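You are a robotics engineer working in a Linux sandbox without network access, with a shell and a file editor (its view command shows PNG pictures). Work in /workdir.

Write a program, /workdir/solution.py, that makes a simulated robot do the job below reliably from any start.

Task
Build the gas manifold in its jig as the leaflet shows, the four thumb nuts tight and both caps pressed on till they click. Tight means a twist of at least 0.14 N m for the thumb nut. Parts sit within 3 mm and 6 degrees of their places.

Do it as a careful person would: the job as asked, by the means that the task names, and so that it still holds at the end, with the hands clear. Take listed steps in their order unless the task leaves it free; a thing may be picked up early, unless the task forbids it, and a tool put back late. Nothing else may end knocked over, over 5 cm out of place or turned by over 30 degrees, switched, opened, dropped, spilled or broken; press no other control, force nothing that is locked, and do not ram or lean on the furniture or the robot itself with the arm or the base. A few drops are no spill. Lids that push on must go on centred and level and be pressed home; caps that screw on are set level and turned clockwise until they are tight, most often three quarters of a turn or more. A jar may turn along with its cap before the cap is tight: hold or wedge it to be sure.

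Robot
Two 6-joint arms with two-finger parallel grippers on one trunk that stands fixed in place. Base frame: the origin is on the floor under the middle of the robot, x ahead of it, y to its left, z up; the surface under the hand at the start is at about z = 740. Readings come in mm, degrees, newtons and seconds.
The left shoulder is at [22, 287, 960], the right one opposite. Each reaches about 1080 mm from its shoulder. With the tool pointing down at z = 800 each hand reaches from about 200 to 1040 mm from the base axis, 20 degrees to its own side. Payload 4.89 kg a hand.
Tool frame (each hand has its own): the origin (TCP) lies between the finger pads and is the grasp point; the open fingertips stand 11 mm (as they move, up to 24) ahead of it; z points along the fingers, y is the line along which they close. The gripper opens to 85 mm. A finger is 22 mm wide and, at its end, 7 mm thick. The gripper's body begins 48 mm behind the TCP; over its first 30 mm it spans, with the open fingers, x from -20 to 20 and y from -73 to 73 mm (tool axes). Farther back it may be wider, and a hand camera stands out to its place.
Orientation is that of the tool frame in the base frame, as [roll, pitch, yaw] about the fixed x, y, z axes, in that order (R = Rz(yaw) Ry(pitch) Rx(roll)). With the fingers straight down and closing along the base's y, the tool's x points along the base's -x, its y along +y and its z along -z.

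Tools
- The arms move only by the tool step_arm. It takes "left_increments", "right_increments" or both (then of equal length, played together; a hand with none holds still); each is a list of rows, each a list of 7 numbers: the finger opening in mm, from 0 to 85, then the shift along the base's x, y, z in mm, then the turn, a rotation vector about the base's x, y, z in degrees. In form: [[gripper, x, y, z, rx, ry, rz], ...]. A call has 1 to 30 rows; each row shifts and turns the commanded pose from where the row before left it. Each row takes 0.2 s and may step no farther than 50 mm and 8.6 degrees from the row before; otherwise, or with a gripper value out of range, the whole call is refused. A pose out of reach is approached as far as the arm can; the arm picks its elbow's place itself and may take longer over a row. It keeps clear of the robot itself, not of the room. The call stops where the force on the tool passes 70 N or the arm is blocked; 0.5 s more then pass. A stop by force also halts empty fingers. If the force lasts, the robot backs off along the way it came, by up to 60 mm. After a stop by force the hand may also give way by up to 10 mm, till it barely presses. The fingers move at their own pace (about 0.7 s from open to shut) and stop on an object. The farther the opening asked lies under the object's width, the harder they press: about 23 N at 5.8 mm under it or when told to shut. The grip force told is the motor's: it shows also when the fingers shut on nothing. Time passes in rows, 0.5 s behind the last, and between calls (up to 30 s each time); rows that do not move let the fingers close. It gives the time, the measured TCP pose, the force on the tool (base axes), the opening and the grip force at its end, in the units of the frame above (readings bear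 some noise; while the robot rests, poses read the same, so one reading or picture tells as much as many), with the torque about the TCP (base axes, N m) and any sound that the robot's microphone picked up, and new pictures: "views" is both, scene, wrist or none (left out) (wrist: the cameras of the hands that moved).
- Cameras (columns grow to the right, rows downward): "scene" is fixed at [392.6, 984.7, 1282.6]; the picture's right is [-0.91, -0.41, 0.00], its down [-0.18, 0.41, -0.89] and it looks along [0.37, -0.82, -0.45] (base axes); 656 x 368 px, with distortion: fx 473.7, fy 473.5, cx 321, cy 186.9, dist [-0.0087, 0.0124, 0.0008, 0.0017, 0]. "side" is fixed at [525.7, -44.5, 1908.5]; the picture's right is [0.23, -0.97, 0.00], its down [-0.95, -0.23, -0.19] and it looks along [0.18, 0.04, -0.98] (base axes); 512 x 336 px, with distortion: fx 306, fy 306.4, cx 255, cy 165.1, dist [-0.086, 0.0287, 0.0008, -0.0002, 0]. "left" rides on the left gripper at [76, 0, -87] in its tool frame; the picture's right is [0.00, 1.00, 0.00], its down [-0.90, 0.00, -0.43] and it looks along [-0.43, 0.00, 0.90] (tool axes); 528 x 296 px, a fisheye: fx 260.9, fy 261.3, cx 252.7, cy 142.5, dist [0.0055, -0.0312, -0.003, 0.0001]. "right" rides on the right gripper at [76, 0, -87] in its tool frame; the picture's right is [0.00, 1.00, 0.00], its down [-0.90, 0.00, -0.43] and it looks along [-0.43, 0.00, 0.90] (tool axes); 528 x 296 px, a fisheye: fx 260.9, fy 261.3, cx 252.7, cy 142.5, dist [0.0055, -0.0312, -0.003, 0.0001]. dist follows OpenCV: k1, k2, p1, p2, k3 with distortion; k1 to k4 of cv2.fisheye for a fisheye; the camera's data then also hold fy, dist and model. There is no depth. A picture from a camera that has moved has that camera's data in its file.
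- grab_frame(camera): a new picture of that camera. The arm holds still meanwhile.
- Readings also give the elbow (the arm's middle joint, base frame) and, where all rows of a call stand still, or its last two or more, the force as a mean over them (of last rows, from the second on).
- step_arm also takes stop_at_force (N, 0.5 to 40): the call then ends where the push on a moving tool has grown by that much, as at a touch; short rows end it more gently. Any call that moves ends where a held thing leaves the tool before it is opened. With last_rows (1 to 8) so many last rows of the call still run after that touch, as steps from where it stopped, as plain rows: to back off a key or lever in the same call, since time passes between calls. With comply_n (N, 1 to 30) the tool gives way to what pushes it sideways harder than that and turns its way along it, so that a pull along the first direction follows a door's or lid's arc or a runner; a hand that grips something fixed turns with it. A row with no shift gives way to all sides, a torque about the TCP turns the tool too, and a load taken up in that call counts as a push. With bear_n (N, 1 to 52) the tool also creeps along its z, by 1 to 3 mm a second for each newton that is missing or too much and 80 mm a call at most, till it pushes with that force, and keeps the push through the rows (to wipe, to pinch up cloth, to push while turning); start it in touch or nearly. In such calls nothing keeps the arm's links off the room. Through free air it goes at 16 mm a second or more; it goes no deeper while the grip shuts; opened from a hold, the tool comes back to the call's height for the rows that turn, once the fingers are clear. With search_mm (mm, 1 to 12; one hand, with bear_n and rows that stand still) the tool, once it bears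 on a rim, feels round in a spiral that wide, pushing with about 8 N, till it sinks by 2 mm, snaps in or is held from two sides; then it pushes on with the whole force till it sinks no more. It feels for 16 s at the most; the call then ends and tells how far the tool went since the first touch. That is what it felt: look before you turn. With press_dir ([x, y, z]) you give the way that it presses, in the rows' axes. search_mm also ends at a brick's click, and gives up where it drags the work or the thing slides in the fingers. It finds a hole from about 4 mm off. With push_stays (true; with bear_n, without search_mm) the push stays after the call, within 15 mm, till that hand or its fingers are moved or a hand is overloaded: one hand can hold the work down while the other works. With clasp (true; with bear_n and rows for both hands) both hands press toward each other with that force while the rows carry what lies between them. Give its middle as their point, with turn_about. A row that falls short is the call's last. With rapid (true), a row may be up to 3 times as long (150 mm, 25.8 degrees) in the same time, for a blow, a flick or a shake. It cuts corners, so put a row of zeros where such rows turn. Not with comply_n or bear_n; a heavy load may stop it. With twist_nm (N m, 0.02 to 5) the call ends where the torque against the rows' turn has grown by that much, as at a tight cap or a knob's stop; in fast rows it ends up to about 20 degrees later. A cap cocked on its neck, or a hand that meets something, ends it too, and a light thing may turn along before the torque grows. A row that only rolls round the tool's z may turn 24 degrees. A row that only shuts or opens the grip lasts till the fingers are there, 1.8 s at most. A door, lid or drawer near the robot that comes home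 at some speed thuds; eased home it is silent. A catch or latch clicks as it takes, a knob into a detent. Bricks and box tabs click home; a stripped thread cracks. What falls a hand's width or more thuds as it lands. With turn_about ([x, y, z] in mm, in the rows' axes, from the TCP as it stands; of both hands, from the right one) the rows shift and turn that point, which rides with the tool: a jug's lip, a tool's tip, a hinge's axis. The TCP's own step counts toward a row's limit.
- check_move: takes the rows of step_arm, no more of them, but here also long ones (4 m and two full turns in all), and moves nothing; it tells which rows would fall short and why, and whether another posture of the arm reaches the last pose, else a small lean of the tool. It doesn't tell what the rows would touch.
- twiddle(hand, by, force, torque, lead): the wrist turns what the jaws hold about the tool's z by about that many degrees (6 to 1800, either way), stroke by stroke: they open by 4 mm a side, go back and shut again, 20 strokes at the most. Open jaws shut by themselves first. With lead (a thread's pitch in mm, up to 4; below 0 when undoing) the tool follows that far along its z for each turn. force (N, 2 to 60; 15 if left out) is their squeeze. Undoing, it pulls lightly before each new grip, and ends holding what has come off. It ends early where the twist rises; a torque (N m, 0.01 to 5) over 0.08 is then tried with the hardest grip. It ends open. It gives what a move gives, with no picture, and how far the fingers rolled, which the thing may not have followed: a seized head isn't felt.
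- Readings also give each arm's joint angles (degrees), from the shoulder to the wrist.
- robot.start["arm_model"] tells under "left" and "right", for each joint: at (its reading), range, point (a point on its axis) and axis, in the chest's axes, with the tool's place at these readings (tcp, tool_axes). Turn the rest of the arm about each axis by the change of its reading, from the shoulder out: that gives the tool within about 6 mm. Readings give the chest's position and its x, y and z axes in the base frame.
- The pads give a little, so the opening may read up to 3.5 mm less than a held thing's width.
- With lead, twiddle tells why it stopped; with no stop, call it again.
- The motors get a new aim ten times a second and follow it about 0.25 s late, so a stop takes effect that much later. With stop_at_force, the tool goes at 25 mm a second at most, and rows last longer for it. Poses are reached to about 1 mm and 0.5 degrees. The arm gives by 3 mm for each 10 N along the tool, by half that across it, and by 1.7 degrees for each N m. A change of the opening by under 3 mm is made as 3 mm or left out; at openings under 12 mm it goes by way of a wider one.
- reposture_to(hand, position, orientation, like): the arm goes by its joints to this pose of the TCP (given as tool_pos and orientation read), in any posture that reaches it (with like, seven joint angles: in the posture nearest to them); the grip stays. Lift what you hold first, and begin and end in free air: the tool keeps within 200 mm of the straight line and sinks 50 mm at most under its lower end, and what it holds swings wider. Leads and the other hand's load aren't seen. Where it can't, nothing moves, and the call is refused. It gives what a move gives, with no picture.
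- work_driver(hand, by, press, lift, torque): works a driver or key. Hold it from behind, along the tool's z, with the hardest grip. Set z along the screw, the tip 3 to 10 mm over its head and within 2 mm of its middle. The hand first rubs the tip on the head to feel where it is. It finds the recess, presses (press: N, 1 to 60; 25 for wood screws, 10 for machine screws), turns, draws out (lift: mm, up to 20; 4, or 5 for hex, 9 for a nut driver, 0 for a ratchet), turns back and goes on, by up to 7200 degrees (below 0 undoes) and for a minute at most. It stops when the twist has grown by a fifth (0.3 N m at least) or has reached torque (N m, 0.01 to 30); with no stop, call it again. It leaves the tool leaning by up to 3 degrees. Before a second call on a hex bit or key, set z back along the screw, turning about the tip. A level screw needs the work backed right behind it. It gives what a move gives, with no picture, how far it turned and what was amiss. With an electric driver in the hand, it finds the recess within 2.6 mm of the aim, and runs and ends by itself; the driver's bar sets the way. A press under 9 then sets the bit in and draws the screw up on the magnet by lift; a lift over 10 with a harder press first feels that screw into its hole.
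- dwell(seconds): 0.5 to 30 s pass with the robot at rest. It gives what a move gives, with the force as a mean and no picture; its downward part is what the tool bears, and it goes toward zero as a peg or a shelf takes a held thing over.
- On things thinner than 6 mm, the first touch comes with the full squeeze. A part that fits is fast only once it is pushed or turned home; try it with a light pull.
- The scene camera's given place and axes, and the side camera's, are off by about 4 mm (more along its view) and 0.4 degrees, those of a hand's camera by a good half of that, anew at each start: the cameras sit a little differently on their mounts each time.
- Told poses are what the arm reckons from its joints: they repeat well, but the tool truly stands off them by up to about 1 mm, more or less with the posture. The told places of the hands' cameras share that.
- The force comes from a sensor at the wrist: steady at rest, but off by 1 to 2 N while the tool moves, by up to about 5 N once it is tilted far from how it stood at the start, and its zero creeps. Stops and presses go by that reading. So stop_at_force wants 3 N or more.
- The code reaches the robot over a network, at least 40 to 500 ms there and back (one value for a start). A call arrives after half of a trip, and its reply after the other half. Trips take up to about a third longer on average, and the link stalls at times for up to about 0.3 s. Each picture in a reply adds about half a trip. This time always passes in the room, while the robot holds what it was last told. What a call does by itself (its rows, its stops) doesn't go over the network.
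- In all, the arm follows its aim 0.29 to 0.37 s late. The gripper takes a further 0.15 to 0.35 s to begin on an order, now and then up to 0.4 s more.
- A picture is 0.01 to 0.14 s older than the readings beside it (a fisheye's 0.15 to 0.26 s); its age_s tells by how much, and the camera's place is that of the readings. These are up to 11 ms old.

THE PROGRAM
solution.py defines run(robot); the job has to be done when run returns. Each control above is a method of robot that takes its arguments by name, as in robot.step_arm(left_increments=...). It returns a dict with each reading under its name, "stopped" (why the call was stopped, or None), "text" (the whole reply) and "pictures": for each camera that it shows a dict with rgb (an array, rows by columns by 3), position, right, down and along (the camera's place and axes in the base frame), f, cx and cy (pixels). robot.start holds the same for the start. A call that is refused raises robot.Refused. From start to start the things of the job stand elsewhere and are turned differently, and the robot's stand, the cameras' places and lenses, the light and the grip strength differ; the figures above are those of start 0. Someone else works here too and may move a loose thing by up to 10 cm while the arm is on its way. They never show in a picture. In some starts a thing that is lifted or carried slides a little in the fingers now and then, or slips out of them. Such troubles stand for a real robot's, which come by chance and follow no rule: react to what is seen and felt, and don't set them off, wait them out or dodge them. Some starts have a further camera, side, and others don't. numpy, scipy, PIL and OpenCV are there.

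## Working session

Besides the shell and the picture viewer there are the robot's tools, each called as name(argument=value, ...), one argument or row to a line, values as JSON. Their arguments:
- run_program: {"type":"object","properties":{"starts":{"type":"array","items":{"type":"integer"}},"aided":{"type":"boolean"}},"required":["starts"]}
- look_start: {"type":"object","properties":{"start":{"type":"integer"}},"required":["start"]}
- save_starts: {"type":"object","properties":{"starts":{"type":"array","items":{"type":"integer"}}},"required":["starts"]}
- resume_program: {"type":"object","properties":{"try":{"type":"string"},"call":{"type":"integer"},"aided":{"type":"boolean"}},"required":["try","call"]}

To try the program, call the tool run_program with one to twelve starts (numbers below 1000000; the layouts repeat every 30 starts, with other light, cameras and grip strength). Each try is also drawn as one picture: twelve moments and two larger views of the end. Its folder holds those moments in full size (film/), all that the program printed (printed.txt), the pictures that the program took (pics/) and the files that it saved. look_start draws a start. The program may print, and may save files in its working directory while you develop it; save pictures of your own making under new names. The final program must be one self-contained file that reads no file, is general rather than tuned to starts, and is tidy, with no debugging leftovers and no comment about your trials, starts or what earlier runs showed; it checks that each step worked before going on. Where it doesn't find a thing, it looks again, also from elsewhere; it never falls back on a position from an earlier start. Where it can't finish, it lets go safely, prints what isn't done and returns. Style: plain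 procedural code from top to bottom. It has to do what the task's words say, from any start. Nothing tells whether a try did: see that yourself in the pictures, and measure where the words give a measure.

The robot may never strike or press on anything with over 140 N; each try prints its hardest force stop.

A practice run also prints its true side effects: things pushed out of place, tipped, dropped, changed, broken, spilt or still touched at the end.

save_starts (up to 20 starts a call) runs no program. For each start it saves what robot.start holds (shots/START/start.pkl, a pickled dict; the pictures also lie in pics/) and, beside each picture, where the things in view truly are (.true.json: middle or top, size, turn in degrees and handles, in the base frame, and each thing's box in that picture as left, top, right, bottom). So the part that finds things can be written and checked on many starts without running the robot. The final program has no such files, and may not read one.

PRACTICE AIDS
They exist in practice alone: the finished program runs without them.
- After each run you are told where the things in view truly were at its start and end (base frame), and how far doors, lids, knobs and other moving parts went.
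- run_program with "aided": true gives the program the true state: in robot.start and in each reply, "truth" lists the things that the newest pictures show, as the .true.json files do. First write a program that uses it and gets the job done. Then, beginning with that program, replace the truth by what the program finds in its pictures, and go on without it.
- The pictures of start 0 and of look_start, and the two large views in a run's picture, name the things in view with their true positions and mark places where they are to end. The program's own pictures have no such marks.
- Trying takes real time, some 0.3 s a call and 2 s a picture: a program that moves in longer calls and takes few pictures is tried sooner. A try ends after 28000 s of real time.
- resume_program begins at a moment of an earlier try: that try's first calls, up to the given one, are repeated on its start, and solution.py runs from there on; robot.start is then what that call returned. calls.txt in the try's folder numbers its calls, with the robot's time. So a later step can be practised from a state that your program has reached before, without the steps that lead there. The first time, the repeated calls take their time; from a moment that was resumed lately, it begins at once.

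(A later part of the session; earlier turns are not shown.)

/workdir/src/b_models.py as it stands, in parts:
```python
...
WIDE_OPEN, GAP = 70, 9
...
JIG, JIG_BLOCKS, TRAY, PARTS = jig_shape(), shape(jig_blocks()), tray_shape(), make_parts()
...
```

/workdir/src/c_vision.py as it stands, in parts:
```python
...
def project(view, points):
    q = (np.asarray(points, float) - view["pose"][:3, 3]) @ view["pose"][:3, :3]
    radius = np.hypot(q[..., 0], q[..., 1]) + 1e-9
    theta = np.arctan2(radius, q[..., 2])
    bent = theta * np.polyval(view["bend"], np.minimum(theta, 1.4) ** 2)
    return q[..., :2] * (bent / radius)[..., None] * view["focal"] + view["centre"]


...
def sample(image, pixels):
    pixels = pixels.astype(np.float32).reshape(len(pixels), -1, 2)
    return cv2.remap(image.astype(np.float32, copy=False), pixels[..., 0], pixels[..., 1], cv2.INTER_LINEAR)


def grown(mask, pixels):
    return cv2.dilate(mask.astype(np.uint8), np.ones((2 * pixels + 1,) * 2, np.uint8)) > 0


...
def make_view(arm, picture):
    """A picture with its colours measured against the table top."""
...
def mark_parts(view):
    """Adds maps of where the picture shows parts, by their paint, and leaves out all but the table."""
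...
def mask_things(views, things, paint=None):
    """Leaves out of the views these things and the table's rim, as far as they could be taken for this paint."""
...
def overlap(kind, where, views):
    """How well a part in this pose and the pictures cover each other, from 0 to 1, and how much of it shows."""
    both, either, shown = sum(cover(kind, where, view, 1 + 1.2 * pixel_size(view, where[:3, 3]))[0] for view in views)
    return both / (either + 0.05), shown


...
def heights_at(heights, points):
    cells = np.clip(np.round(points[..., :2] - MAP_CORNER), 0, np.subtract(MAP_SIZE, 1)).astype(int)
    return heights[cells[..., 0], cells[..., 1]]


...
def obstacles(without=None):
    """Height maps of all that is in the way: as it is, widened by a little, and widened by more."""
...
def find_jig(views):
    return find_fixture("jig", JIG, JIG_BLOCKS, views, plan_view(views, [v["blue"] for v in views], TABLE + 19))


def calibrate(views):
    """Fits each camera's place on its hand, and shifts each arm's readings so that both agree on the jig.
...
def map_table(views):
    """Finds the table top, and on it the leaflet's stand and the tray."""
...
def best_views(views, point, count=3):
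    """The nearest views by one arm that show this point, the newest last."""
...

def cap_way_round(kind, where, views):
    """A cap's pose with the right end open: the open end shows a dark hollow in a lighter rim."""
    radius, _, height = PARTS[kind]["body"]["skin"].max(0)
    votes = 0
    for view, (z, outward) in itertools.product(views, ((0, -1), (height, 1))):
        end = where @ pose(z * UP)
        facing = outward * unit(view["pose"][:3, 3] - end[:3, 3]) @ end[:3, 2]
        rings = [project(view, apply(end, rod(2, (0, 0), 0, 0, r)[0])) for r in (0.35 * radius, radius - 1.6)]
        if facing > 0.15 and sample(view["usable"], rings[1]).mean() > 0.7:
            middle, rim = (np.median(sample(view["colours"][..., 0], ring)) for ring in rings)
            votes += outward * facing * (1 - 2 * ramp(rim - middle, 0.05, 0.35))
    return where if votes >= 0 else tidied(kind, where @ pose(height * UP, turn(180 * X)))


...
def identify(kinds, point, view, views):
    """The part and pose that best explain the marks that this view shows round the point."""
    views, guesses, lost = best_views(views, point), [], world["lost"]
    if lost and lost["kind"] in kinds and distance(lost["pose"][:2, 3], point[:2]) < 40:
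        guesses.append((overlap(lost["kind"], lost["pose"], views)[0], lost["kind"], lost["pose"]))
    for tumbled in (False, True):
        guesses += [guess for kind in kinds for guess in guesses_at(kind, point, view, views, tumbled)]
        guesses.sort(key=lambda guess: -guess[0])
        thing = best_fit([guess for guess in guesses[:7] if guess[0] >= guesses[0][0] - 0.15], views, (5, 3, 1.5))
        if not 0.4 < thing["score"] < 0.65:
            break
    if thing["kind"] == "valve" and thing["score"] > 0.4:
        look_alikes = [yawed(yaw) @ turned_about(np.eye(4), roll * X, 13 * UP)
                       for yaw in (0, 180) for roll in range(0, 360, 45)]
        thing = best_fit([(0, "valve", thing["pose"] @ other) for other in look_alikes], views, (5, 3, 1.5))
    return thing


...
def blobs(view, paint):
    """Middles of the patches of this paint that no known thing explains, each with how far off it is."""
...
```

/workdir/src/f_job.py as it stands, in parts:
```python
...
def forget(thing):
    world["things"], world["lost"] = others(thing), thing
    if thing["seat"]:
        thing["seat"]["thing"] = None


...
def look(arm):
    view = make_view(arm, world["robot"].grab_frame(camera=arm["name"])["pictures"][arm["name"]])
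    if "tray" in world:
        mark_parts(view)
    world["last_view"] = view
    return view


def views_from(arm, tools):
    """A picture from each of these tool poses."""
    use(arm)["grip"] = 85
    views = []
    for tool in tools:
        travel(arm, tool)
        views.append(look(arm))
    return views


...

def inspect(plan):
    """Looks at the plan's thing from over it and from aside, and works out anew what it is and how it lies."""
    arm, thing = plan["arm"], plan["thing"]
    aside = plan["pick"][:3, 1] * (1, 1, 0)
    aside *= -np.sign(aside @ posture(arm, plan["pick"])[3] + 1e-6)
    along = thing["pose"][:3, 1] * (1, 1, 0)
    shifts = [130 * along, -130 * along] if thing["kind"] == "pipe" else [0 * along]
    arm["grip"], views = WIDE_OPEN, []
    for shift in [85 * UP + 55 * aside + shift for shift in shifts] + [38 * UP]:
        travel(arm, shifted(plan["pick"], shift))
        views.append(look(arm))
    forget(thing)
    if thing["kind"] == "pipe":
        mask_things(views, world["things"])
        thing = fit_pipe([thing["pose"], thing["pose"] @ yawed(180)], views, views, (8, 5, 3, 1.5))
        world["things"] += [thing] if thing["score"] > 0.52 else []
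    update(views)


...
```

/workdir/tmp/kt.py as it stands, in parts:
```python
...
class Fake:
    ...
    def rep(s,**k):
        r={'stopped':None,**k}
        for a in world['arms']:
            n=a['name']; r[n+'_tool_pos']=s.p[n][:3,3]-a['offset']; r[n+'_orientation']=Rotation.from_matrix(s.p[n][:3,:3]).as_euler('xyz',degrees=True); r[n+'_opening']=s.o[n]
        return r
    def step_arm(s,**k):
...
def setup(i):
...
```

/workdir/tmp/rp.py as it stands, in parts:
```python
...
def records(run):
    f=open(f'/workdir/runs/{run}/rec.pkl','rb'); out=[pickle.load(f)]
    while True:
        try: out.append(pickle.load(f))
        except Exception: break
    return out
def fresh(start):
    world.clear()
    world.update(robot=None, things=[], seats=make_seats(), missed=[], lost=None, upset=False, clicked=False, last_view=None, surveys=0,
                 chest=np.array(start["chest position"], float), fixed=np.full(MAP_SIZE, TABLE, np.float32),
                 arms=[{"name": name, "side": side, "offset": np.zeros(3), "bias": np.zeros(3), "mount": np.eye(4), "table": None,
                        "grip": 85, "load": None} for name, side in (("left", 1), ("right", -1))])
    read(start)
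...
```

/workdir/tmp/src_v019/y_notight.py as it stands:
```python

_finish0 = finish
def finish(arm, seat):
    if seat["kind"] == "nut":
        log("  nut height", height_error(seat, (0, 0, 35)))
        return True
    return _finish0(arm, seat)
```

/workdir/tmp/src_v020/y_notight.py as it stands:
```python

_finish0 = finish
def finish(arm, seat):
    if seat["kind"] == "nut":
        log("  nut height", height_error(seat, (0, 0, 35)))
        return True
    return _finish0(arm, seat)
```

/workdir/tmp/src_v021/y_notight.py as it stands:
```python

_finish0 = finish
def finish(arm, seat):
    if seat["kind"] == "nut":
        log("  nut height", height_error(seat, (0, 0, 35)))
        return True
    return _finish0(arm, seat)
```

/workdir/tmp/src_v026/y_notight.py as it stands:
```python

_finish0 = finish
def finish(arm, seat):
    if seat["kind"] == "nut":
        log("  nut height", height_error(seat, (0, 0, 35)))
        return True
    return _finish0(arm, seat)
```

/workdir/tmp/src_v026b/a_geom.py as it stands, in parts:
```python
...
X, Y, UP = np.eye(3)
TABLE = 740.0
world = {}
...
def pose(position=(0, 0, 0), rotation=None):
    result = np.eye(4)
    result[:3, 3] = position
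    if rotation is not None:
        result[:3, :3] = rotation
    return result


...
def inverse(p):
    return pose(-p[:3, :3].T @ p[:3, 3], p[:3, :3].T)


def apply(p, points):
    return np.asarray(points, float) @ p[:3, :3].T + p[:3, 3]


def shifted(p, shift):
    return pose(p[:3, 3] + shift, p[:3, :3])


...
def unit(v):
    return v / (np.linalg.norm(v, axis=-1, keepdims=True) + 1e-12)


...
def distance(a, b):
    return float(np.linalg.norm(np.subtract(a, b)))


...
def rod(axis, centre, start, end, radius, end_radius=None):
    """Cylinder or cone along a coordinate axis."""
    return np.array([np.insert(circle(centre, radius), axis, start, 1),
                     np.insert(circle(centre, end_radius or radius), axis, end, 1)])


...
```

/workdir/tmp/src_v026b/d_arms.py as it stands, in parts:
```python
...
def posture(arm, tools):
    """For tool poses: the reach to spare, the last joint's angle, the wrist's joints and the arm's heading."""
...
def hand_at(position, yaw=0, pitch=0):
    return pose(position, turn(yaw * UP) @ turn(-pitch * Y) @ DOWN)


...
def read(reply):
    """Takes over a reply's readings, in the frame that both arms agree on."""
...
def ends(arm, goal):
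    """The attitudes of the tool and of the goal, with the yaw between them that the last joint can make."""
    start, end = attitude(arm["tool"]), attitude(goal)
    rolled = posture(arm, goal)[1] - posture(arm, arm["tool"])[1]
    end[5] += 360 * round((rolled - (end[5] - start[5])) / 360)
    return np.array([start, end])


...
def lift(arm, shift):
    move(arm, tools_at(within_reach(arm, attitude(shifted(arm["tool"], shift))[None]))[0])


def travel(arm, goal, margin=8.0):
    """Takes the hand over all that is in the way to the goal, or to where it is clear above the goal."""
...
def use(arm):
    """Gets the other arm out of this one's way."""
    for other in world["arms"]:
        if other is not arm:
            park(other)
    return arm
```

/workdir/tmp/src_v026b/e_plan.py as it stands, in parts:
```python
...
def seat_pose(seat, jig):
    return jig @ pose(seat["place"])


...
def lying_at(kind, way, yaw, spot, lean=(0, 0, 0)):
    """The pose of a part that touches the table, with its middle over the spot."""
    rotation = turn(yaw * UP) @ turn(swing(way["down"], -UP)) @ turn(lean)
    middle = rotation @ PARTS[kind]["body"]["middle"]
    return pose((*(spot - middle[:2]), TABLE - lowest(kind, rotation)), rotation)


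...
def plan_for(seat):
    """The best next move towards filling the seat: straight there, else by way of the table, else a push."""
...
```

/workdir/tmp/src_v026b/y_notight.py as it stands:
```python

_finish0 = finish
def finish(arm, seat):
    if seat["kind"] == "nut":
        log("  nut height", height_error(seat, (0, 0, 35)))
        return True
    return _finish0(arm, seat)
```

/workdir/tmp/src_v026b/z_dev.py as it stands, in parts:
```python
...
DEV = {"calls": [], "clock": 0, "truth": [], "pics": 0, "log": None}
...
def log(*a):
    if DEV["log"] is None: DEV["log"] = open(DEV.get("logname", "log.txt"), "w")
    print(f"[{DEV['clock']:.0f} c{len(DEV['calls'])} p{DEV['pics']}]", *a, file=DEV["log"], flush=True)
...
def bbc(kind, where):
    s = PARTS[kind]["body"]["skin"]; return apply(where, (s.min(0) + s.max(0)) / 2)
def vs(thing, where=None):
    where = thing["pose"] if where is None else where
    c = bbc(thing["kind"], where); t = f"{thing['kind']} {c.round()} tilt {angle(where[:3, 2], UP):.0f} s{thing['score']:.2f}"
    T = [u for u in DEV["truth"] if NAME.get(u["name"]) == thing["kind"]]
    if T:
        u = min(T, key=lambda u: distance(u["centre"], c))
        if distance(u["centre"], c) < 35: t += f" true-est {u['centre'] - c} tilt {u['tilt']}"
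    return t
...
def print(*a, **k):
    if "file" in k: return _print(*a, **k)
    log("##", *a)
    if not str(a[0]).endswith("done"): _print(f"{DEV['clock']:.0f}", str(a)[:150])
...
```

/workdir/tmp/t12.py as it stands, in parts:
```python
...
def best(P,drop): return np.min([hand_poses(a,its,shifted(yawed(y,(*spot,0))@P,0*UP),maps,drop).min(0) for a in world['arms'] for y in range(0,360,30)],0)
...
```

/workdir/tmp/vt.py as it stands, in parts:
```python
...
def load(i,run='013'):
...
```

```bash
cd /workdir/tmp && cat > pv.py <<'EOF'
"""views rebuilt from a clean run's pics"""
exec(open('/workdir/tmp/rp.py').read())
import json, glob
def pic_list(run):
    fs=[f for f in glob.glob(f'/workdir/runs/{run}/pics/*.png') if not os.path.basename(f).startswith('000')]
    return {int(os.path.basename(f).split('_')[0]):f for f in fs}
a_=np.arcsin(0.4347)
CAM=pose((76,0,-87),np.array([(0,1,0),(-np.cos(a_),0,-np.sin(a_)),(-np.sin(a_),0,np.cos(a_))]).T)
def picview(f,opening=85):
    p=json.load(open(f[:-4]+'.json')); p['rgb']=cv2.imread(f)[:,:,::-1].copy()
    arm=world['arms']['right' in f]
    l,_,r=np.linalg.svd(np.array([p[k] for k in('right','down','along')]).T)
    arm['tool']=shifted(pose(p['position'],l@r)@inverse(CAM),arm['offset']); arm['opening']=opening
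    v=make_view(arm,p); v['rgb']=p['rgb'][:,:,::-1][:,:,::-1]
    if 'tray' in world and 'top' in world: mark_parts(v)
    world['last_view']=v
    return v
def psetup(run):
    fresh(records('026_start4')[0]); P=pic_list(run)
    V=[picview(P[k]) for k in sorted(P)[:22]]
    find_jig(V[:12]); calibrate(V); map_table(V)
    return P,V
EOF
cat > q20.py <<'EOF'
exec(open('/workdir/tmp/pv.py').read())
P,V=psetup('028_start1037')
print(world['jig'][:3,3])
_cw=cap_way_round
def show(kind,where,views):
    radius,_,height=PARTS[kind]['body']['skin'].max(0); out=[]
    for view,(z,outward) in itertools.product(views,((0,-1),(height,1))):
        end=where@pose(z*UP); facing=outward*unit(view['pose'][:3,3]-end[:3,3])@end[:3,2]
        rings=[project(view,apply(end,rod(2,(0,0),0,0,r)[0])) for r in (0.35*radius,radius-1.6)]
        if facing>0.0:
            m,r=(np.median(sample(view['colours'][...,0],ring)) for ring in rings)
            out.append(f"{'closed' if outward>0 else 'open'} f{facing:.2f} u{sample(view['usable'],rings[1]).mean():.1f} d{r-m:.2f}")
    return out
for ks in [(886,888,890),(893,895),(918,921),(926,929),(934,937),(942,945),(950,953),(1000,1002),(1004,1006),(1032,1034),(1038,1040),(1044,1046),(1121,1123),(1127,1129),(1133,1135)]:
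    views=[picview(P[k],70 if len(ks)==2 else 85) for k in ks]
    world['things']=[]; mask_things(views,[],'yellow')
    s,point,view=sorted([(*b,v) for v in views for b in blobs(v,'yellow')],key=lambda p:p[0])[0]
    t=identify(['inlet cap'],point,view,views)
    print(ks,t['pose'][:3,3].round(),'closed end ->',t['pose'][:3,2],f"{t['score']:.2f}",show('inlet cap',t['pose'],views))
EOF
export OMP_NUM_THREADS=1; python q20.py
```

```text
[805.58  11.52 740.  ]
(886, 888, 890) [839.  79. 752.] closed end -> [ 0. -0.  1.] 0.11 ['closed f0.76 u0.0 d0.00', 'closed f0.63 u1.0 d-0.53', 'closed f0.54 u0.0 d0.28']
(893, 895) [893. 414. 758.] closed end -> [-0.  0. -1.] 0.72 ['open f0.96 u0.4 d0.46', 'open f0.99 u1.0 d0.44']
(918, 921) [910. -46. 753.] closed end -> [ 0.02  1.   -0.  ] 0.90 ['open f0.08 u0.6 d-0.07', 'open f0.10 u1.0 d0.06']
(926, 929) [910. -29. 753.] closed end -> [-0.01 -1.   -0.  ] 0.88 ['open f0.08 u0.5 d0.06', 'open f0.10 u1.0 d0.39']
(934, 937) [910. -46. 753.] closed end -> [ 0.  1. -0.] 0.89 ['open f0.08 u0.5 d-0.09', 'open f0.10 u1.0 d0.14']
(942, 945) [910. -29. 753.] closed end -> [-0.01 -1.    0.  ] 0.88 ['open f0.07 u0.4 d0.00', 'open f0.09 u1.0 d0.43']
(950, 953) [910. -46. 753.] closed end -> [ 0.01  1.   -0.  ] 0.89 ['open f0.08 u0.4 d-0.07', 'open f0.10 u1.0 d-0.02']
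(1000, 1002) [696. -79. 758.] closed end -> [ 0.  0. -1.] 0.89 ['open f0.89 u1.0 d0.71', 'open f0.88 u1.0 d0.83']
(1004, 1006) [697. -79. 759.] closed end -> [ 0.  0. -1.] 0.93 ['open f0.58 u1.0 d1.06', 'open f0.38 u1.0 d1.08']
(1032, 1034) [ 695. -114.  753.] closed end -> [-0.01 -1.   -0.  ] 0.87 ['open f0.07 u0.4 d-0.04', 'open f0.10 u1.0 d0.03']
(1038, 1040) [ 695. -132.  753.] closed end -> [ 0.01  1.   -0.  ] 0.88 ['open f0.07 u0.5 d-0.03', 'open f0.10 u1.0 d0.15']
(1044, 1046) [ 695. -114.  753.] closed end -> [ 0.01 -1.   -0.  ] 0.88 ['open f0.07 u0.4 d-0.04', 'open f0.10 u1.0 d0.03']
(1121, 1123) [ 691. -114.  753.] closed end -> [ 0.01 -1.   -0.  ] 0.87 ['open f0.08 u0.5 d-0.04', 'open f0.10 u1.0 d0.09']
(1127, 1129) [ 691. -133.  753.] closed end -> [0.02 1.   0.  ] 0.86 ['open f0.07 u0.5 d-0.02', 'open f0.10 u1.0 d0.12']
(1133, 1135) [ 691. -115.  753.] closed end -> [-0.02 -1.   -0.  ] 0.89 ['open f0.08 u0.4 d-0.05', 'open f0.09 u1.0 d-0.01']
```

```bash
cd /workdir && cp -r src tmp/src_v028 && python - <<'EOF'
def sub(path, old, new):
    s = open(path).read()
    assert s.count(old) == 1, (path, old, s.count(old))
    open(path, "w").write(s.replace(old, new))

sub("src/c_vision.py",
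'''def cap_way_round(kind, where, views):
    """A cap's pose with the right end open: the open end shows a dark hollow in a lighter rim."""
    radius, _, height = PARTS[kind]["body"]["skin"].max(0)
    votes = 0
''',
'''def last_known(kind, point):
    """The pose of the part of this kind that was last lost sight of, if that was near the point."""
    lost = world["lost"]
    return [lost["pose"]] if lost and lost["kind"] == kind and distance(lost["pose"][:2, 3], point[:2]) < 40 else []


def cap_way_round(kind, where, views):
    """A cap's pose with the right end open: the open end shows a dark hollow in a lighter rim.

    Where neither end shows, the cap is taken to lie the way it did.
    """
    radius, _, height = PARTS[kind]["body"]["skin"].max(0)
    votes = sum(0.1 * before[:3, 2] @ where[:3, 2] for before in last_known(kind, where[:3, 3]))
''')
sub("src/c_vision.py",
'''    views, guesses, lost = best_views(views, point), [], world["lost"]
    if lost and lost["kind"] in kinds and distance(lost["pose"][:2, 3], point[:2]) < 40:
        guesses.append((overlap(lost["kind"], lost["pose"], views)[0], lost["kind"], lost["pose"]))
''',
'''    views = best_views(views, point)
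    guesses = [(overlap(kind, where, views)[0], kind, where) for kind in kinds for where in last_known(kind, point)]
''')
sub("src/f_job.py",
'''def inspect(plan):
    """Looks at the plan's thing from over it and from aside, and works out anew what it is and how it lies."""
    arm, thing = plan["arm"], plan["thing"]
    aside = plan["pick"][:3, 1] * (1, 1, 0)
    aside *= -np.sign(aside @ posture(arm, plan["pick"])[3] + 1e-6)
    along = thing["pose"][:3, 1] * (1, 1, 0)
    shifts = [130 * along, -130 * along] if thing["kind"] == "pipe" else [0 * along]
    arm["grip"], views = WIDE_OPEN, []
    for shift in [85 * UP + 55 * aside + shift for shift in shifts] + [38 * UP]:
        travel(arm, shifted(plan["pick"], shift))
        views.append(look(arm))
    forget(thing)
''',
'''def looking_in(arm, point, side):
    """A tool pose whose camera looks down on the point from this side, as nearly as the last joint allows."""
    place, yaw = point + 30 * side + 45 * UP, np.degrees(np.arctan2(-side[1], -side[0]))
    roll = posture(arm, hand_at(place, yaw))[1]
    return hand_at(place, yaw + np.clip(roll, -150, 150) - roll)


def side_looks(plan):
    """Tool poses that show the plan's thing from aside. The pipe and a cap on its side must show both ends."""
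    arm, thing = plan["arm"], plan["thing"]
    _, along, axis = thing["pose"][:3, :3].T * (1, 1, 0)
    if "cap" in thing["kind"] and np.linalg.norm(axis) > 0.7:
        middle = apply(thing["pose"], PARTS[thing["kind"]]["body"]["middle"])
        return sorted((looking_in(arm, middle, side) for side in (unit(axis), -unit(axis))),
                      key=lambda tool: -abs(posture(arm, tool)[1] - posture(arm, plan["pick"])[1]))
    aside = plan["pick"][:3, 1] * (1, 1, 0)
    aside *= -np.sign(aside @ posture(arm, plan["pick"])[3] + 1e-6)
    shifts = [130 * along, -130 * along] if thing["kind"] == "pipe" else [0 * along]
    return [shifted(plan["pick"], 85 * UP + 55 * aside + shift) for shift in shifts]


def inspect(plan):
    """Looks at the plan's thing from aside and from over it, and works out anew what it is and how it lies."""
    arm, thing = plan["arm"], plan["thing"]
    views = views_from(arm, side_looks(plan) + [shifted(plan["pick"], 38 * UP)], WIDE_OPEN)
    forget(thing)
''')
sub("src/f_job.py",
'''def views_from(arm, tools):
    """A picture from each of these tool poses."""
    use(arm)["grip"] = 85
''',
'''def views_from(arm, tools, opening=85):
    """A picture from each of these tool poses."""
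    use(arm)["grip"] = opening
''')
EOF
cat src/y_drop.py; cat tmp/kt.py | head -70; cd tmp; export OMP_NUM_THREADS=1; python kt.py 3 17
```

```text
import random
DROP = {"valve": 0.4, "seal": 0.4, "pipe": 0.7, "saddle": 0.6, "nut": 0.4, "test point cap": 0.9, "inlet cap": 0.9}
_insert0, _step0 = insert, step
def insert(plan, seat):
    if "rng" not in DEV: DEV["rng"] = random.Random(int(world["jig"][1, 3] * 1000))
    if not seat.get("tried"):
        seat["tried"] = True
        DEV["drop"] = DEV["rng"].random() < DROP[seat["kind"]]
    try: _insert0(plan, seat)
    finally: DEV["drop"] = False
def step(arm, shifts, **options):
    if DEV.get("drop") and arm["load"] and len(shifts) > 5 and np.linalg.norm(np.sum(shifts, 0)[:2]) > 30:
        DEV["drop"] = False
        r = DEV["rng"]; k = r.randint(1, 4) if r.random() < 0.65 else r.randint(1, len(shifts) - 3)
        rows = [[float(0 if i < k else arm["opening"] + 10), *map(float, s)] for i, s in enumerate(shifts[:k + 3])]
        read(world["robot"].step_arm(**{arm["name"] + "_increments": rows}))
        log("DROP", arm["load"]["kind"], apply(inverse(world["jig"]), bbc(arm["load"]["kind"], arm["load"]["pose"])))
        return _step0(arm, np.zeros((1, 6)))
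    return _step0(arm, shifts, **options)
import sys,os
exec(open('vt.py').read().split("if __name__")[0])
class Fake:
    class Refused(Exception): pass
    def __init__(s): s.p={'left':hand_at((520,520,1000)),'right':hand_at((520,-520,1000))}; s.o={'left':85,'right':85}; s.t=0; s.w=0; s.low=99; s.spare=99; s.roll=0
    def rep(s,**k):
        r={'stopped':None,**k}
        for a in world['arms']:
            n=a['name']; r[n+'_tool_pos']=s.p[n][:3,3]-a['offset']; r[n+'_orientation']=Rotation.from_matrix(s.p[n][:3,:3]).as_euler('xyz',degrees=True); r[n+'_opening']=s.o[n]
        return r
    def step_arm(s,**k):
        n='left' if 'left_increments' in k else 'right'; rows=np.array(k[n+'_increments']); a=world['arms'][n=='right']
        assert 1<=len(rows)<=30 and np.linalg.norm(rows[:,1:4],axis=1).max()<=50 and np.linalg.norm(rows[:,4:],axis=1).max()<=8.6,rows
        for w in rows:
            q=posture(a,s.p[n])[1]
            s.p[n]=pose(s.p[n][:3,3]+w[1:4],turn(w[4:])@s.p[n][:3,:3]); sp,ro=posture(a,s.p[n])[:2]; s.spare=min(s.spare,sp); s.roll=max(s.roll,abs(ro)); assert abs(ro-q)<30
        s.o[n]=max(rows[-1,0],s.w if rows[-1,0]==0 else 0); s.t+=.2*len(rows)+.75
        if 'bear_n' in k: s.t+=5
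        return s.rep()
    def twiddle(s,**k): return s.rep(**{'stopped':'torque','fingers rolled':720})
def hand(arm, tool):
    a = attitude(tool); return f"{arm['name'][0]} t{angle(tool[:3,2],-UP):.0f} y{a[5]:.0f}"
def look(arm):
    F.t+=.5; v={'arm':arm}; world['last_view']=v; return v
def inspect(plan):
    arm=use(plan['arm']); arm['grip']=WIDE_OPEN; N['inspect']+=1
    for h in(85,38): travel(arm,shifted(plan['pick'],h*UP)); v=look(arm)
    plan['thing']['found_with']=v
jig_in=lambda v:world['jig']
shows_seated=lambda a,t,s:True
_g=grasp
def grasp(p):
    F.w=p['grip']['width']; _g(p); N['grasp']+=1
    if 'lying' in p or p['cost']>4 or V: print('    ','relay' if 'lying' in p else 'direct',p['thing']['kind'],bbc(p['thing']['kind'],p['start']).round(),f"{p['cost']:.1f}",hand(p['arm'],p['pick']),'->',p['goal'][:3,3].round(),hand(p['arm'],p['goal']@p['turn']@p['grip']['tool']))
_h=height_error
def height_error(seat,*a):
    F.w=0; _h(seat,*a); world['clicked']=True; return -THREAD_LENGTH*(seat['kind']=='nut')
def search(seat): raise KeyError(seat['kind'])
_print=print
def print(*a,**k):
    if not str(a[0]).endswith('done'): _print(*a,**k)
def setup(i):
    f=f'w{i}.pkl'
    if not os.path.exists(f):
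        runs=[d for d in glob.glob(f'/workdir/runs/01[456]_start{i}')]
        if runs:
            G={}; exec('import pickle\n'+open('rp.py').read().split('NAME=')[1].split('\n',1)[1].replace('def setup','def setup_r'),globals())
            S=setup_r(os.path.basename(runs[0]))[2]; C=[]
        else:
            S,C,T=load(i); find_jig(S); calibrate(S+C); map_table(S+C)
        for v in S+C: mark_parts(v)
        find_things(S+C)
        for t in world['things']: t['found_with']={}
        world['last_view']=None; pickle.dump(world,open(f,'wb'))
    world.clear(); world.update(pickle.load(open(f,'rb'))); world.update(seats=make_seats(),missed=[],lost=None,upset=False,clicked=False,last_view=None,chest=np.array([0,0,960.]))
def play(seats):
    global F,N
    F=world['robot']=Fake(); read(F.rep()); N={'inspect':0,'grasp':0}; t=time.time()
    for seat in seats:
        try:
            for k in range(12):
                advance(seat)
                if seat['done']: break
            else: print('   LOOP',seat['kind'])
        except (KeyError,RuntimeError) as e: print('   FAIL',seat['kind'],seat['place'],repr(e),[bbc(t['kind'],t['pose']).round() for t in loose(seat['kind'])])
    print(f'  {N} sim {F.t:.0f} cpu {time.time()-t:.0f} spare {F.spare:.1f} roll {F.roll:.0f}',flush=True)
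V=os.environ.get('V')
if __name__=='__main__':
  for i in map(int,sys.argv[1:]):
    setup(i); print(i,world['jig'][:2,3].round()); play(world['seats'])
3 [805. 112.]
  {'inspect': 19, 'grasp': 19} sim 871 cpu 12 spare 12.6 roll 155
17 [805.  12.]
     direct pipe [964. -61. 773.] 4.2 r t16 y92 -> [805.  12. 773.] r t16 y91
     direct saddle [1023. -311.  751.] 6.4 r t22 y12 -> [ 804. -101.  778.] r t22 y90
     relay nut [ 881. -191.  749.] 12.9 r t12 y1 -> [685. -96. 745.] r t12 y-30
     relay nut [1013. -402.  749.] 8.8 r t27 y-8 -> [685. -96. 745.] r t27 y60
  {'inspect': 21, 'grasp': 21} sim 917 cpu 25 spare 4.1 roll 153
```

```bash
cd /workdir/tmp && cat > q21.py <<'EOF'
src_=open('kt.py').read().split("if __name__")[0].replace("def inspect(plan):","def fake_inspect(plan):")
exec(src_)
import random
rng=random.Random(1); best=[]
a_=np.arcsin(0.4347)
CAM=pose((76,0,-87),np.array([(0,1,0),(-np.cos(a_),0,-np.sin(a_)),(-np.sin(a_),0,np.cos(a_))]).T)
for n in range(60):
    setup(rng.choice([3,17,6,9,12])); F=world['robot']=Fake(); read(F.rep()); N={}
    world['things']=[]
    for s in world['seats'][:-2]: world['things'].append({'kind':s['kind'],'pose':seat_pose(s,world['jig']),'seat':s,'found_with':{}})
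    seat=world['seats'][-1-n%2]; kind=seat['kind']; taken=obstacles()[2]>TABLE
    while True:
        spot=np.array([rng.uniform(640,1020),rng.uniform(-400,560)])
        w=lying_at(kind,PARTS[kind]['rests'][1],rng.uniform(0,360),spot)
        if not heights_at(taken|grown(~world['top'],20),apply(w,PARTS[kind]['body']['skin'])).any(): break
    t={'kind':kind,'pose':w,'seat':None,'found_with':{}}; world['things'].append(t)
    plan=plan_for(seat)
    if not plan: print('none',kind,spot); continue
    arm=use(plan['arm']); arm['grip']=WIDE_OPEN; out=[]
    mid=apply(w,PARTS[kind]['body']['middle'])
    for tool in side_looks(plan)+[shifted(plan['pick'],38*UP)]:
        travel(arm,tool); cam=arm['tool']@CAM; q=apply(inverse(cam),mid)
        out.append((round(float(unit(cam[:3,3]-mid)@w[:3,2]),2),int(np.degrees(np.arctan2(q[0],q[2]))),int(np.degrees(np.arctan2(q[1],q[2])))))
    best.append(sorted(abs(o[0]) for o in out[:2]))
    if n<8 or best[-1][0]<0.4 or F.roll>160 or max(max(abs(o[1]),abs(o[2])) for o in out[:2])>24: print(kind,spot.round(),out,f'roll {F.roll:.0f} spare {F.spare:.0f} t {F.t:.0f}')
print(np.percentile(best,[0,10,50],axis=0))
EOF
export OMP_NUM_THREADS=1; time python q21.py
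cd /workdir; cat > src/y_drop3.py <<'EOF'

import random
COUNTS = {"valve": 1, "seal": 1, "pipe": 0, "saddle": 1, "nut": 1, "test point cap": 3, "inlet cap": 3}
_insert0, _step0 = insert, step
def insert(plan, seat):
    if "rng" not in DEV:
        DEV["rng"] = r = random.Random(int(world["jig"][1, 3] * 1000))
        for kind, n in COUNTS.items():
            for _ in range(n):
                s = r.choice([s for s in world["seats"] if s["kind"] == kind]); s["drops"] = s.get("drops", 0) + 1
    DEV["drop"] = seat if seat.get("drops") else None
    if "cap" in seat["kind"] and seat.get("dropped"):
        arm = plan["arm"]; lift(arm, 30 * UP); keep = world["last_view"]; look(arm); world["last_view"] = keep
        log("CHECK", vs(arm["load"]))
    try: _insert0(plan, seat)
    finally: DEV["drop"] = None
def step(arm, shifts, **options):
    if DEV.get("drop") and arm["load"] and len(shifts) > 5 and np.linalg.norm(np.sum(shifts, 0)[:2]) > 30:
        seat, DEV["drop"] = DEV["drop"], None
        seat["drops"] -= 1; seat["dropped"] = True; seat["moves"] = 0
        r = DEV["rng"]; k = r.randint(1, 3) if r.random() < 0.7 else r.randint(1, max(len(shifts) - 4, 1))
        rows = [[float(0 if i < k else arm["opening"] + 10), *map(float, s)] for i, s in enumerate(shifts[:k + (0 if r.random() < 0.3 and "cap" in seat["kind"] else 3)])]
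        rows.append([float(arm["opening"] + 10)] + [0.0] * 6)
        read(world["robot"].step_arm(**{arm["name"] + "_increments": rows}))
        log("DROP", arm["load"]["kind"], apply(inverse(world["jig"]), bbc(arm["load"]["kind"], arm["load"]["pose"])))
        return _step0(arm, np.zeros((1, 6)))
    return _step0(arm, shifts, **options)
EOF
./build.sh src/y_notight.py src/y_drop3.py
```

```text
2026 solution.pyTraceback (most recent call last):
  File "/workdir/tmp/q21.py", line 2, in <module>
    exec(src_)
    ~~~~^^^^^^
  File "<string>", line 2
    exec(open('vt.py').read().split("
                                    ^
SyntaxError: unterminated string literal (detected at line 2)

real	0m0.051s
user	0m0.041s
sys	0m0.004s
```

```bash
cd /workdir/tmp && sed -i "1s/.*/src_=open('kt.py').read().rsplit(\"if __name__\",1)[0].replace(\"def inspect(plan):\",\"def fake_inspect(plan):\")/" q21.py && export OMP_NUM_THREADS=1; time python q21.py
```

```text
inlet cap [856. 370.] [(0.61, -2, 12), (-0.63, 0, 12), (-0.19, 0, 7)] roll 150 spare 28 t 16
test point cap [ 940. -310.] [(-0.63, 0, 12), (0.61, -3, 12), (-0.07, 0, -2)] roll 150 spare 6 t 20
inlet cap [999. 465.] [(0.28, 5, -3), (-0.63, 0, 12), (-0.5, 0, -1)] roll 150 spare 6 t 18
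test point cap [ 887. -391.] [(0.63, 0, 12), (-0.63, 0, 12), (-0.18, 0, 6)] roll 146 spare 16 t 17
inlet cap [1008.  297.] [(-0.21, 10, -8), (0.66, 0, 15), (0.91, 0, -5)] roll 150 spare 4 t 17
test point cap [997. 131.] [(-0.26, -25, -8), (0.7, 9, 19), (0.81, 0, -4)] roll 135 spare 5 t 17
inlet cap [929. 514.] [(0.63, 0, 12), (-0.63, 0, 12), (-0.06, 0, -2)] roll 140 spare 23 t 20
test point cap [958. 134.] [(-0.54, 11, 7), (0.65, -4, 14), (0.81, 0, -4)] roll 121 spare 4 t 17
inlet cap [1013.  340.] [(-0.21, 10, -8), (0.66, 0, 15), (0.91, 0, -5)] roll 150 spare 4 t 17
test point cap [1001.   62.] [(-0.01, -29, -24), (0.76, 11, 24), (0.81, 0, -4)] roll 145 spare 5 t 19
test point cap [1006.  147.] [(-0.66, -19, 17), (0.45, 25, 4), (0.01, 0, -2)] roll 112 spare 8 t 20
inlet cap [994. -70.] [(0.28, -30, -6), (-0.71, 18, 22), (-0.01, 0, 7)] roll 147 spare 9 t 21
inlet cap [937. -37.] [(0.63, -10, 13), (-0.23, 26, -10), (-0.04, 0, 9)] roll 136 spare 4 t 19
test point cap [ 681. -356.] [(-0.05, -24, -22), (0.74, 8, 22), (0.81, 0, -4)] roll 150 spare 8 t 18
test point cap [986. -37.] [(-0.77, 8, 25), (-0.02, -25, -24), (0.12, 0, 4)] roll 150 spare 4 t 18
test point cap [1013. -116.] [(0.04, 25, -25), (0.76, -7, 24), (0.9, 0, -6)] roll 150 spare 8 t 19
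[[0.01 0.58]
 [0.23 0.63]
 [0.62 0.63]]
real	1m10.519s
user	1m4.919s
sys	0m4.847s
```

run_program(
  starts=[1037,41,53,66],
  aided=true,
)

```text
start 1037: the program ran to its end; ended at 2257 s after 1221 calls; force stops 0; side effects: none; picture: runs/029_start1037/film.png
truly, at the start (base frame, mm): manifold pipe middle [963.0, -60.0, 773.0], turned -89.0 degrees; stud valve middle [734.0, 298.0, 760.0], turned 65.0 degrees; spigot seal middle [814.0, -265.0, 764.0], turned -90.0 degrees; pipe saddle middle [654.0, 85.0, 752.0], turned -55.0 degrees; stud valve middle [746.0, 420.0, 760.0], turned 55.0 degrees; spigot seal middle [814.0, -305.0, 764.0], turned -90.0 degrees; pipe saddle middle [772.0, -445.0, 752.0], turned -108.0 degrees; stud valve middle [699.0, 193.0, 760.0], turned -66.0 degrees; spigot seal middle [814.0, -345.0, 764.0], turned -90.0 degrees; pipe saddle middle [1024.0, -311.0, 752.0], turned -169.0 degrees; stud valve middle [899.0, 394.0, 760.0], turned -142.0 degrees; spigot seal middle [814.0, -385.0, 764.0], turned -90.0 degrees; pipe saddle middle [673.0, -355.0, 752.0], turned 169.0 degrees; thumb nut middle [744.0, -399.0, 749.0], turned -73.0 degrees; thumb nut middle [667.0, -189.0, 749.0], turned 161.0 degrees; thumb nut middle [882.0, -190.0, 749.0], turned -135.0 degrees
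truly, at the end (base frame, mm): manifold pipe middle [804.0, -2.0, 807.0], turned -90.0 degrees; stud valve middle [798.0, -100.0, 772.0], turned -89.0 degrees; pipe saddle middle [805.0, 124.0, 790.0], turned -90.0 degrees; stud valve middle [798.0, -25.0, 772.0], turned -90.0 degrees; pipe saddle middle [805.0, 49.0, 790.0], turned -89.0 degrees; stud valve middle [797.0, 124.0, 772.0], turned -90.0 degrees; pipe saddle middle [805.0, -100.0, 790.0], turned -88.0 degrees; stud valve middle [798.0, 50.0, 772.0], turned -89.0 degrees; pipe saddle middle [805.0, -26.0, 790.0], turned 90.0 degrees; thumb nut middle [825.0, 50.0, 802.0], turned -3.0 degrees; thumb nut middle [824.0, 125.0, 802.0], turned -138.0 degrees; thumb nut middle [825.0, -26.0, 802.0], turned -175.0 degrees; thumb nut middle [825.0, -100.0, 802.0], turned -130.0 degrees; inlet dust cap middle [804.0, -185.0, 836.0], turned 48.0 degrees; test point cap middle [804.0, 157.0, 813.0], turned 57.0 degrees
198 (RuntimeError('the valve slipped out of the fingers'),)
521 (RuntimeError('the seal slipped out of the fingers'),)
1065 (RuntimeError('the saddle slipped out of the fingers'),)
1232 (RuntimeError('the nut slipped out of the fingers'),)
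1460 (RuntimeError("the fingers didn't get hold of the nut"),)
1599 (RuntimeError('the test point cap slipped out of the fingers'),)
1706 (RuntimeError('the test point cap slipped out of the fingers'),)
1814 (RuntimeError('the test point cap slipped out of the fingers'),)
1902 (RuntimeError('the inlet cap slipped out of the fingers'),)
2034 (RuntimeError('the inlet cap slipped out of the fingers'),)
2095 (RuntimeError('the inlet cap slipped out of the fingers'),)
2257 ('The manifold is built.',)
sim 2257 s, real 2917 s, cpu 168, pics 199

start 41: the program ran to its end; ended at 1940 s after 1133 calls; force stops 0; side effects: none; picture: runs/029_start41/film.png
truly, at the start (base frame, mm): manifold pipe middle [936.0, 68.0, 773.0], turned -91.0 degrees; stud valve middle [706.0, 289.0, 760.0], turned -95.0 degrees; spigot seal middle [814.0, -265.0, 764.0], turned -90.0 degrees; pipe saddle middle [709.0, -315.0, 752.0], turned -44.0 degrees; stud valve middle [699.0, 380.0, 760.0], turned 158.0 degrees; spigot seal middle [814.0, -305.0, 764.0], turned -90.0 degrees; pipe saddle middle [700.0, -454.0, 752.0], turned -36.0 degrees; stud valve middle [841.0, 260.0, 760.0], turned -84.0 degrees; spigot seal middle [814.0, -345.0, 764.0], turned -90.0 degrees; pipe saddle middle [967.0, -330.0, 752.0], turned -123.0 degrees; stud valve middle [660.0, 170.0, 760.0], turned -18.0 degrees; spigot seal middle [814.0, -385.0, 764.0], turned -90.0 degrees; pipe saddle middle [664.0, -147.0, 752.0], turned 177.0 degrees; thumb nut middle [893.0, -227.0, 757.0], turned -59.0 degrees; thumb nut middle [683.0, -22.0, 749.0], turned -157.0 degrees; thumb nut middle [811.0, -228.0, 757.0], turned -54.0 degrees
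truly, at the end (base frame, mm): manifold pipe middle [805.0, -2.0, 807.0], turned -90.0 degrees; stud valve middle [798.0, 124.0, 772.0], turned -90.0 degrees; spigot seal middle [805.0, 50.0, 780.0], turned -59.0 degrees; pipe saddle middle [805.0, 50.0, 790.0], turned -89.0 degrees; stud valve middle [797.0, -100.0, 772.0], turned -90.0 degrees; pipe saddle middle [805.0, -26.0, 790.0], turned -90.0 degrees; stud valve middle [798.0, 49.0, 772.0], turned -89.0 degrees; pipe saddle middle [804.0, -101.0, 790.0], turned -89.0 degrees; stud valve middle [798.0, -26.0, 772.0], turned -89.0 degrees; pipe saddle middle [805.0, 124.0, 790.0], turned -91.0 degrees; thumb nut middle [824.0, -101.0, 802.0], turned 27.0 degrees; thumb nut middle [825.0, 125.0, 802.0], turned 175.0 degrees; thumb nut middle [825.0, -25.0, 802.0], turned 132.0 degrees; thumb nut middle [825.0, 50.0, 802.0], turned 177.0 degrees; inlet dust cap middle [805.0, -185.0, 836.0], turned 52.0 degrees; test point cap middle [804.0, 157.0, 813.0], turned 175.0 degrees
308 (RuntimeError('the valve slipped out of the fingers'),)
552 (RuntimeError('the seal slipped out of the fingers'),)
937 (RuntimeError('the saddle slipped out of the fingers'),)
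1137 (RuntimeError('the nut slipped out of the fingers'),)
1504 (RuntimeError('the test point cap slipped out of the fingers'),)
1595 (RuntimeError('the test point cap slipped out of the fingers'),)
1688 (RuntimeError('the test point cap slipped out of the fingers'),)
1785 (RuntimeError('the inlet cap slipped out of the fingers'),)
1821 (RuntimeError('the inlet cap slipped out of the fingers'),)
1862 (RuntimeError('the inlet cap slipped out of the fingers'),)
1940 ('The manifold is built.',)
sim 1940 s, real 2593 s, cpu 165, pics 180

start 53: the program ran to its end; ended at 2121 s after 1047 calls; force stops 0; side effects: none; picture: runs/029_start53/film.png
truly, at the start (base frame, mm): manifold pipe middle [917.0, -20.0, 773.0], turned -89.0 degrees; stud valve middle [734.0, 267.0, 760.0], turned -85.0 degrees; spigot seal middle [814.0, -265.0, 764.0], turned -90.0 degrees; pipe saddle middle [691.0, 71.0, 752.0], turned -83.0 degrees; stud valve middle [851.0, 387.0, 760.0], turned 83.0 degrees; spigot seal middle [814.0, -305.0, 764.0], turned -90.0 degrees; pipe saddle middle [664.0, -90.0, 752.0], turned -138.0 degrees; stud valve middle [963.0, 468.0, 760.0], turned 117.0 degrees; spigot seal middle [814.0, -345.0, 764.0], turned -90.0 degrees; pipe saddle middle [669.0, -178.0, 752.0], turned -132.0 degrees; stud valve middle [649.0, 366.0, 760.0], turned -179.0 degrees; spigot seal middle [814.0, -385.0, 764.0], turned -90.0 degrees; pipe saddle middle [670.0, -364.0, 752.0], turned -44.0 degrees; thumb nut middle [942.0, -256.0, 749.0], turned -84.0 degrees; thumb nut middle [686.0, -275.0, 749.0], turned -135.0 degrees; thumb nut middle [769.0, -442.0, 749.0], turned 90.0 degrees
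truly, at the end (base frame, mm): manifold pipe middle [805.0, -2.0, 807.0], turned -90.0 degrees; stud valve middle [798.0, 125.0, 772.0], turned -90.0 degrees; pipe saddle middle [805.0, -25.0, 790.0], turned -89.0 degrees; stud valve middle [798.0, -25.0, 772.0], turned -89.0 degrees; pipe saddle middle [805.0, 50.0, 790.0], turned -90.0 degrees; stud valve middle [797.0, -100.0, 772.0], turned -90.0 degrees; pipe saddle middle [805.0, 125.0, 790.0], turned -90.0 degrees; stud valve middle [797.0, 50.0, 772.0], turned -89.0 degrees; pipe saddle middle [805.0, -100.0, 790.0], turned -90.0 degrees; thumb nut middle [825.0, -25.0, 802.0], turned -130.0 degrees; thumb nut middle [825.0, 125.0, 802.0], turned -116.0 degrees; thumb nut middle [824.0, 50.0, 802.0], turned -42.0 degrees; thumb nut middle [824.0, -100.0, 802.0], turned -109.0 degrees; inlet dust cap middle [804.0, -185.0, 836.0], turned 128.0 degrees; test point cap middle [806.0, 157.0, 813.0], turned -39.0 degrees
276 (RuntimeError('the valve slipped out of the fingers'),)
455 (RuntimeError('the seal slipped out of the fingers'),)
1117 (RuntimeError('the saddle slipped out of the fingers'),)
1288 (RuntimeError('the nut slipped out of the fingers'),)
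1674 (RuntimeError('the test point cap slipped out of the fingers'),)
1722 (RuntimeError('the test point cap slipped out of the fingers'),)
1760 (RuntimeError('the test point cap slipped out of the fingers'),)
1854 (RuntimeError('the inlet cap slipped out of the fingers'),)
1897 (RuntimeError('the inlet cap slipped out of the fingers'),)
2021 (RuntimeError('the inlet cap slipped out of the fingers'),)
2120 ('The manifold is built.',)
sim 2120 s, real 2622 s, cpu 128, pics 176

start 66: the program ran to its end; ended at 1526 s after 930 calls; force stops 0; side effects: none; picture: runs/029_start66/film.png
truly, at the start (base frame, mm): manifold pipe middle [979.0, 354.0, 773.0], turned 177.0 degrees; stud valve middle [705.0, 433.0, 760.0], turned -173.0 degrees; spigot seal middle [814.0, -215.0, 764.0], turned -90.0 degrees; pipe saddle middle [694.0, -36.0, 752.0], turned -159.0 degrees; stud valve middle [672.0, 148.0, 760.0], turned 143.0 degrees; spigot seal middle [814.0, -255.0, 764.0], turned -90.0 degrees; pipe saddle middle [809.0, -434.0, 752.0], turned -92.0 degrees; stud valve middle [887.0, 500.0, 760.0], turned -15.0 degrees; spigot seal middle [814.0, -295.0, 764.0], turned -90.0 degrees; pipe saddle middle [673.0, -211.0, 752.0], turned 153.0 degrees; stud valve middle [948.0, 176.0, 760.0], turned 83.0 degrees; spigot seal middle [814.0, -335.0, 764.0], turned -90.0 degrees; pipe saddle middle [725.0, -279.0, 752.0], turned -51.0 degrees; thumb nut middle [926.0, 8.0, 749.0], turned 30.0 degrees; thumb nut middle [913.0, -416.0, 749.0], turned -86.0 degrees; thumb nut middle [685.0, -118.0, 749.0], turned 54.0 degrees
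truly, at the end (base frame, mm): manifold pipe middle [806.0, 49.0, 807.0], turned -90.0 degrees; stud valve middle [797.0, 99.0, 772.0], turned -90.0 degrees; pipe saddle middle [807.0, -50.0, 792.0], turned -90.0 degrees; stud valve middle [797.0, 24.0, 772.0], turned -90.0 degrees; pipe saddle middle [805.0, 100.0, 790.0], turned -90.0 degrees; stud valve middle [798.0, 174.0, 772.0], turned -90.0 degrees; pipe saddle middle [805.0, 174.0, 790.0], turned -90.0 degrees; stud valve middle [798.0, -50.0, 772.0], turned -90.0 degrees; pipe saddle middle [805.0, 25.0, 790.0], turned -90.0 degrees; thumb nut middle [926.0, 8.0, 749.0], turned 30.0 degrees; thumb nut middle [913.0, -416.0, 749.0], turned -86.0 degrees; thumb nut middle [685.0, -118.0, 749.0], turned 54.0 degrees; thumb nut middle [928.0, -78.0, 749.0], turned -55.0 degrees; inlet dust cap middle [687.0, 230.0, 749.0], turned -19.0 degrees; test point cap middle [655.0, 436.0, 748.0], turned -171.0 degrees
211 (RuntimeError('the valve slipped out of the fingers'),)
494 (RuntimeError('the seal slipped out of the fingers'),)
745 (RuntimeError("the pipe doesn't sit right"),)
888 (RuntimeError('the saddle slipped out of the fingers'),)
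1179 (RuntimeError("the saddle doesn't sit right"),)
1526 ('Not done: saddle, nut, nut, nut, nut, test point cap, inlet cap',)
sim 1526 s, real 2110 s, cpu 123, pics 223
```

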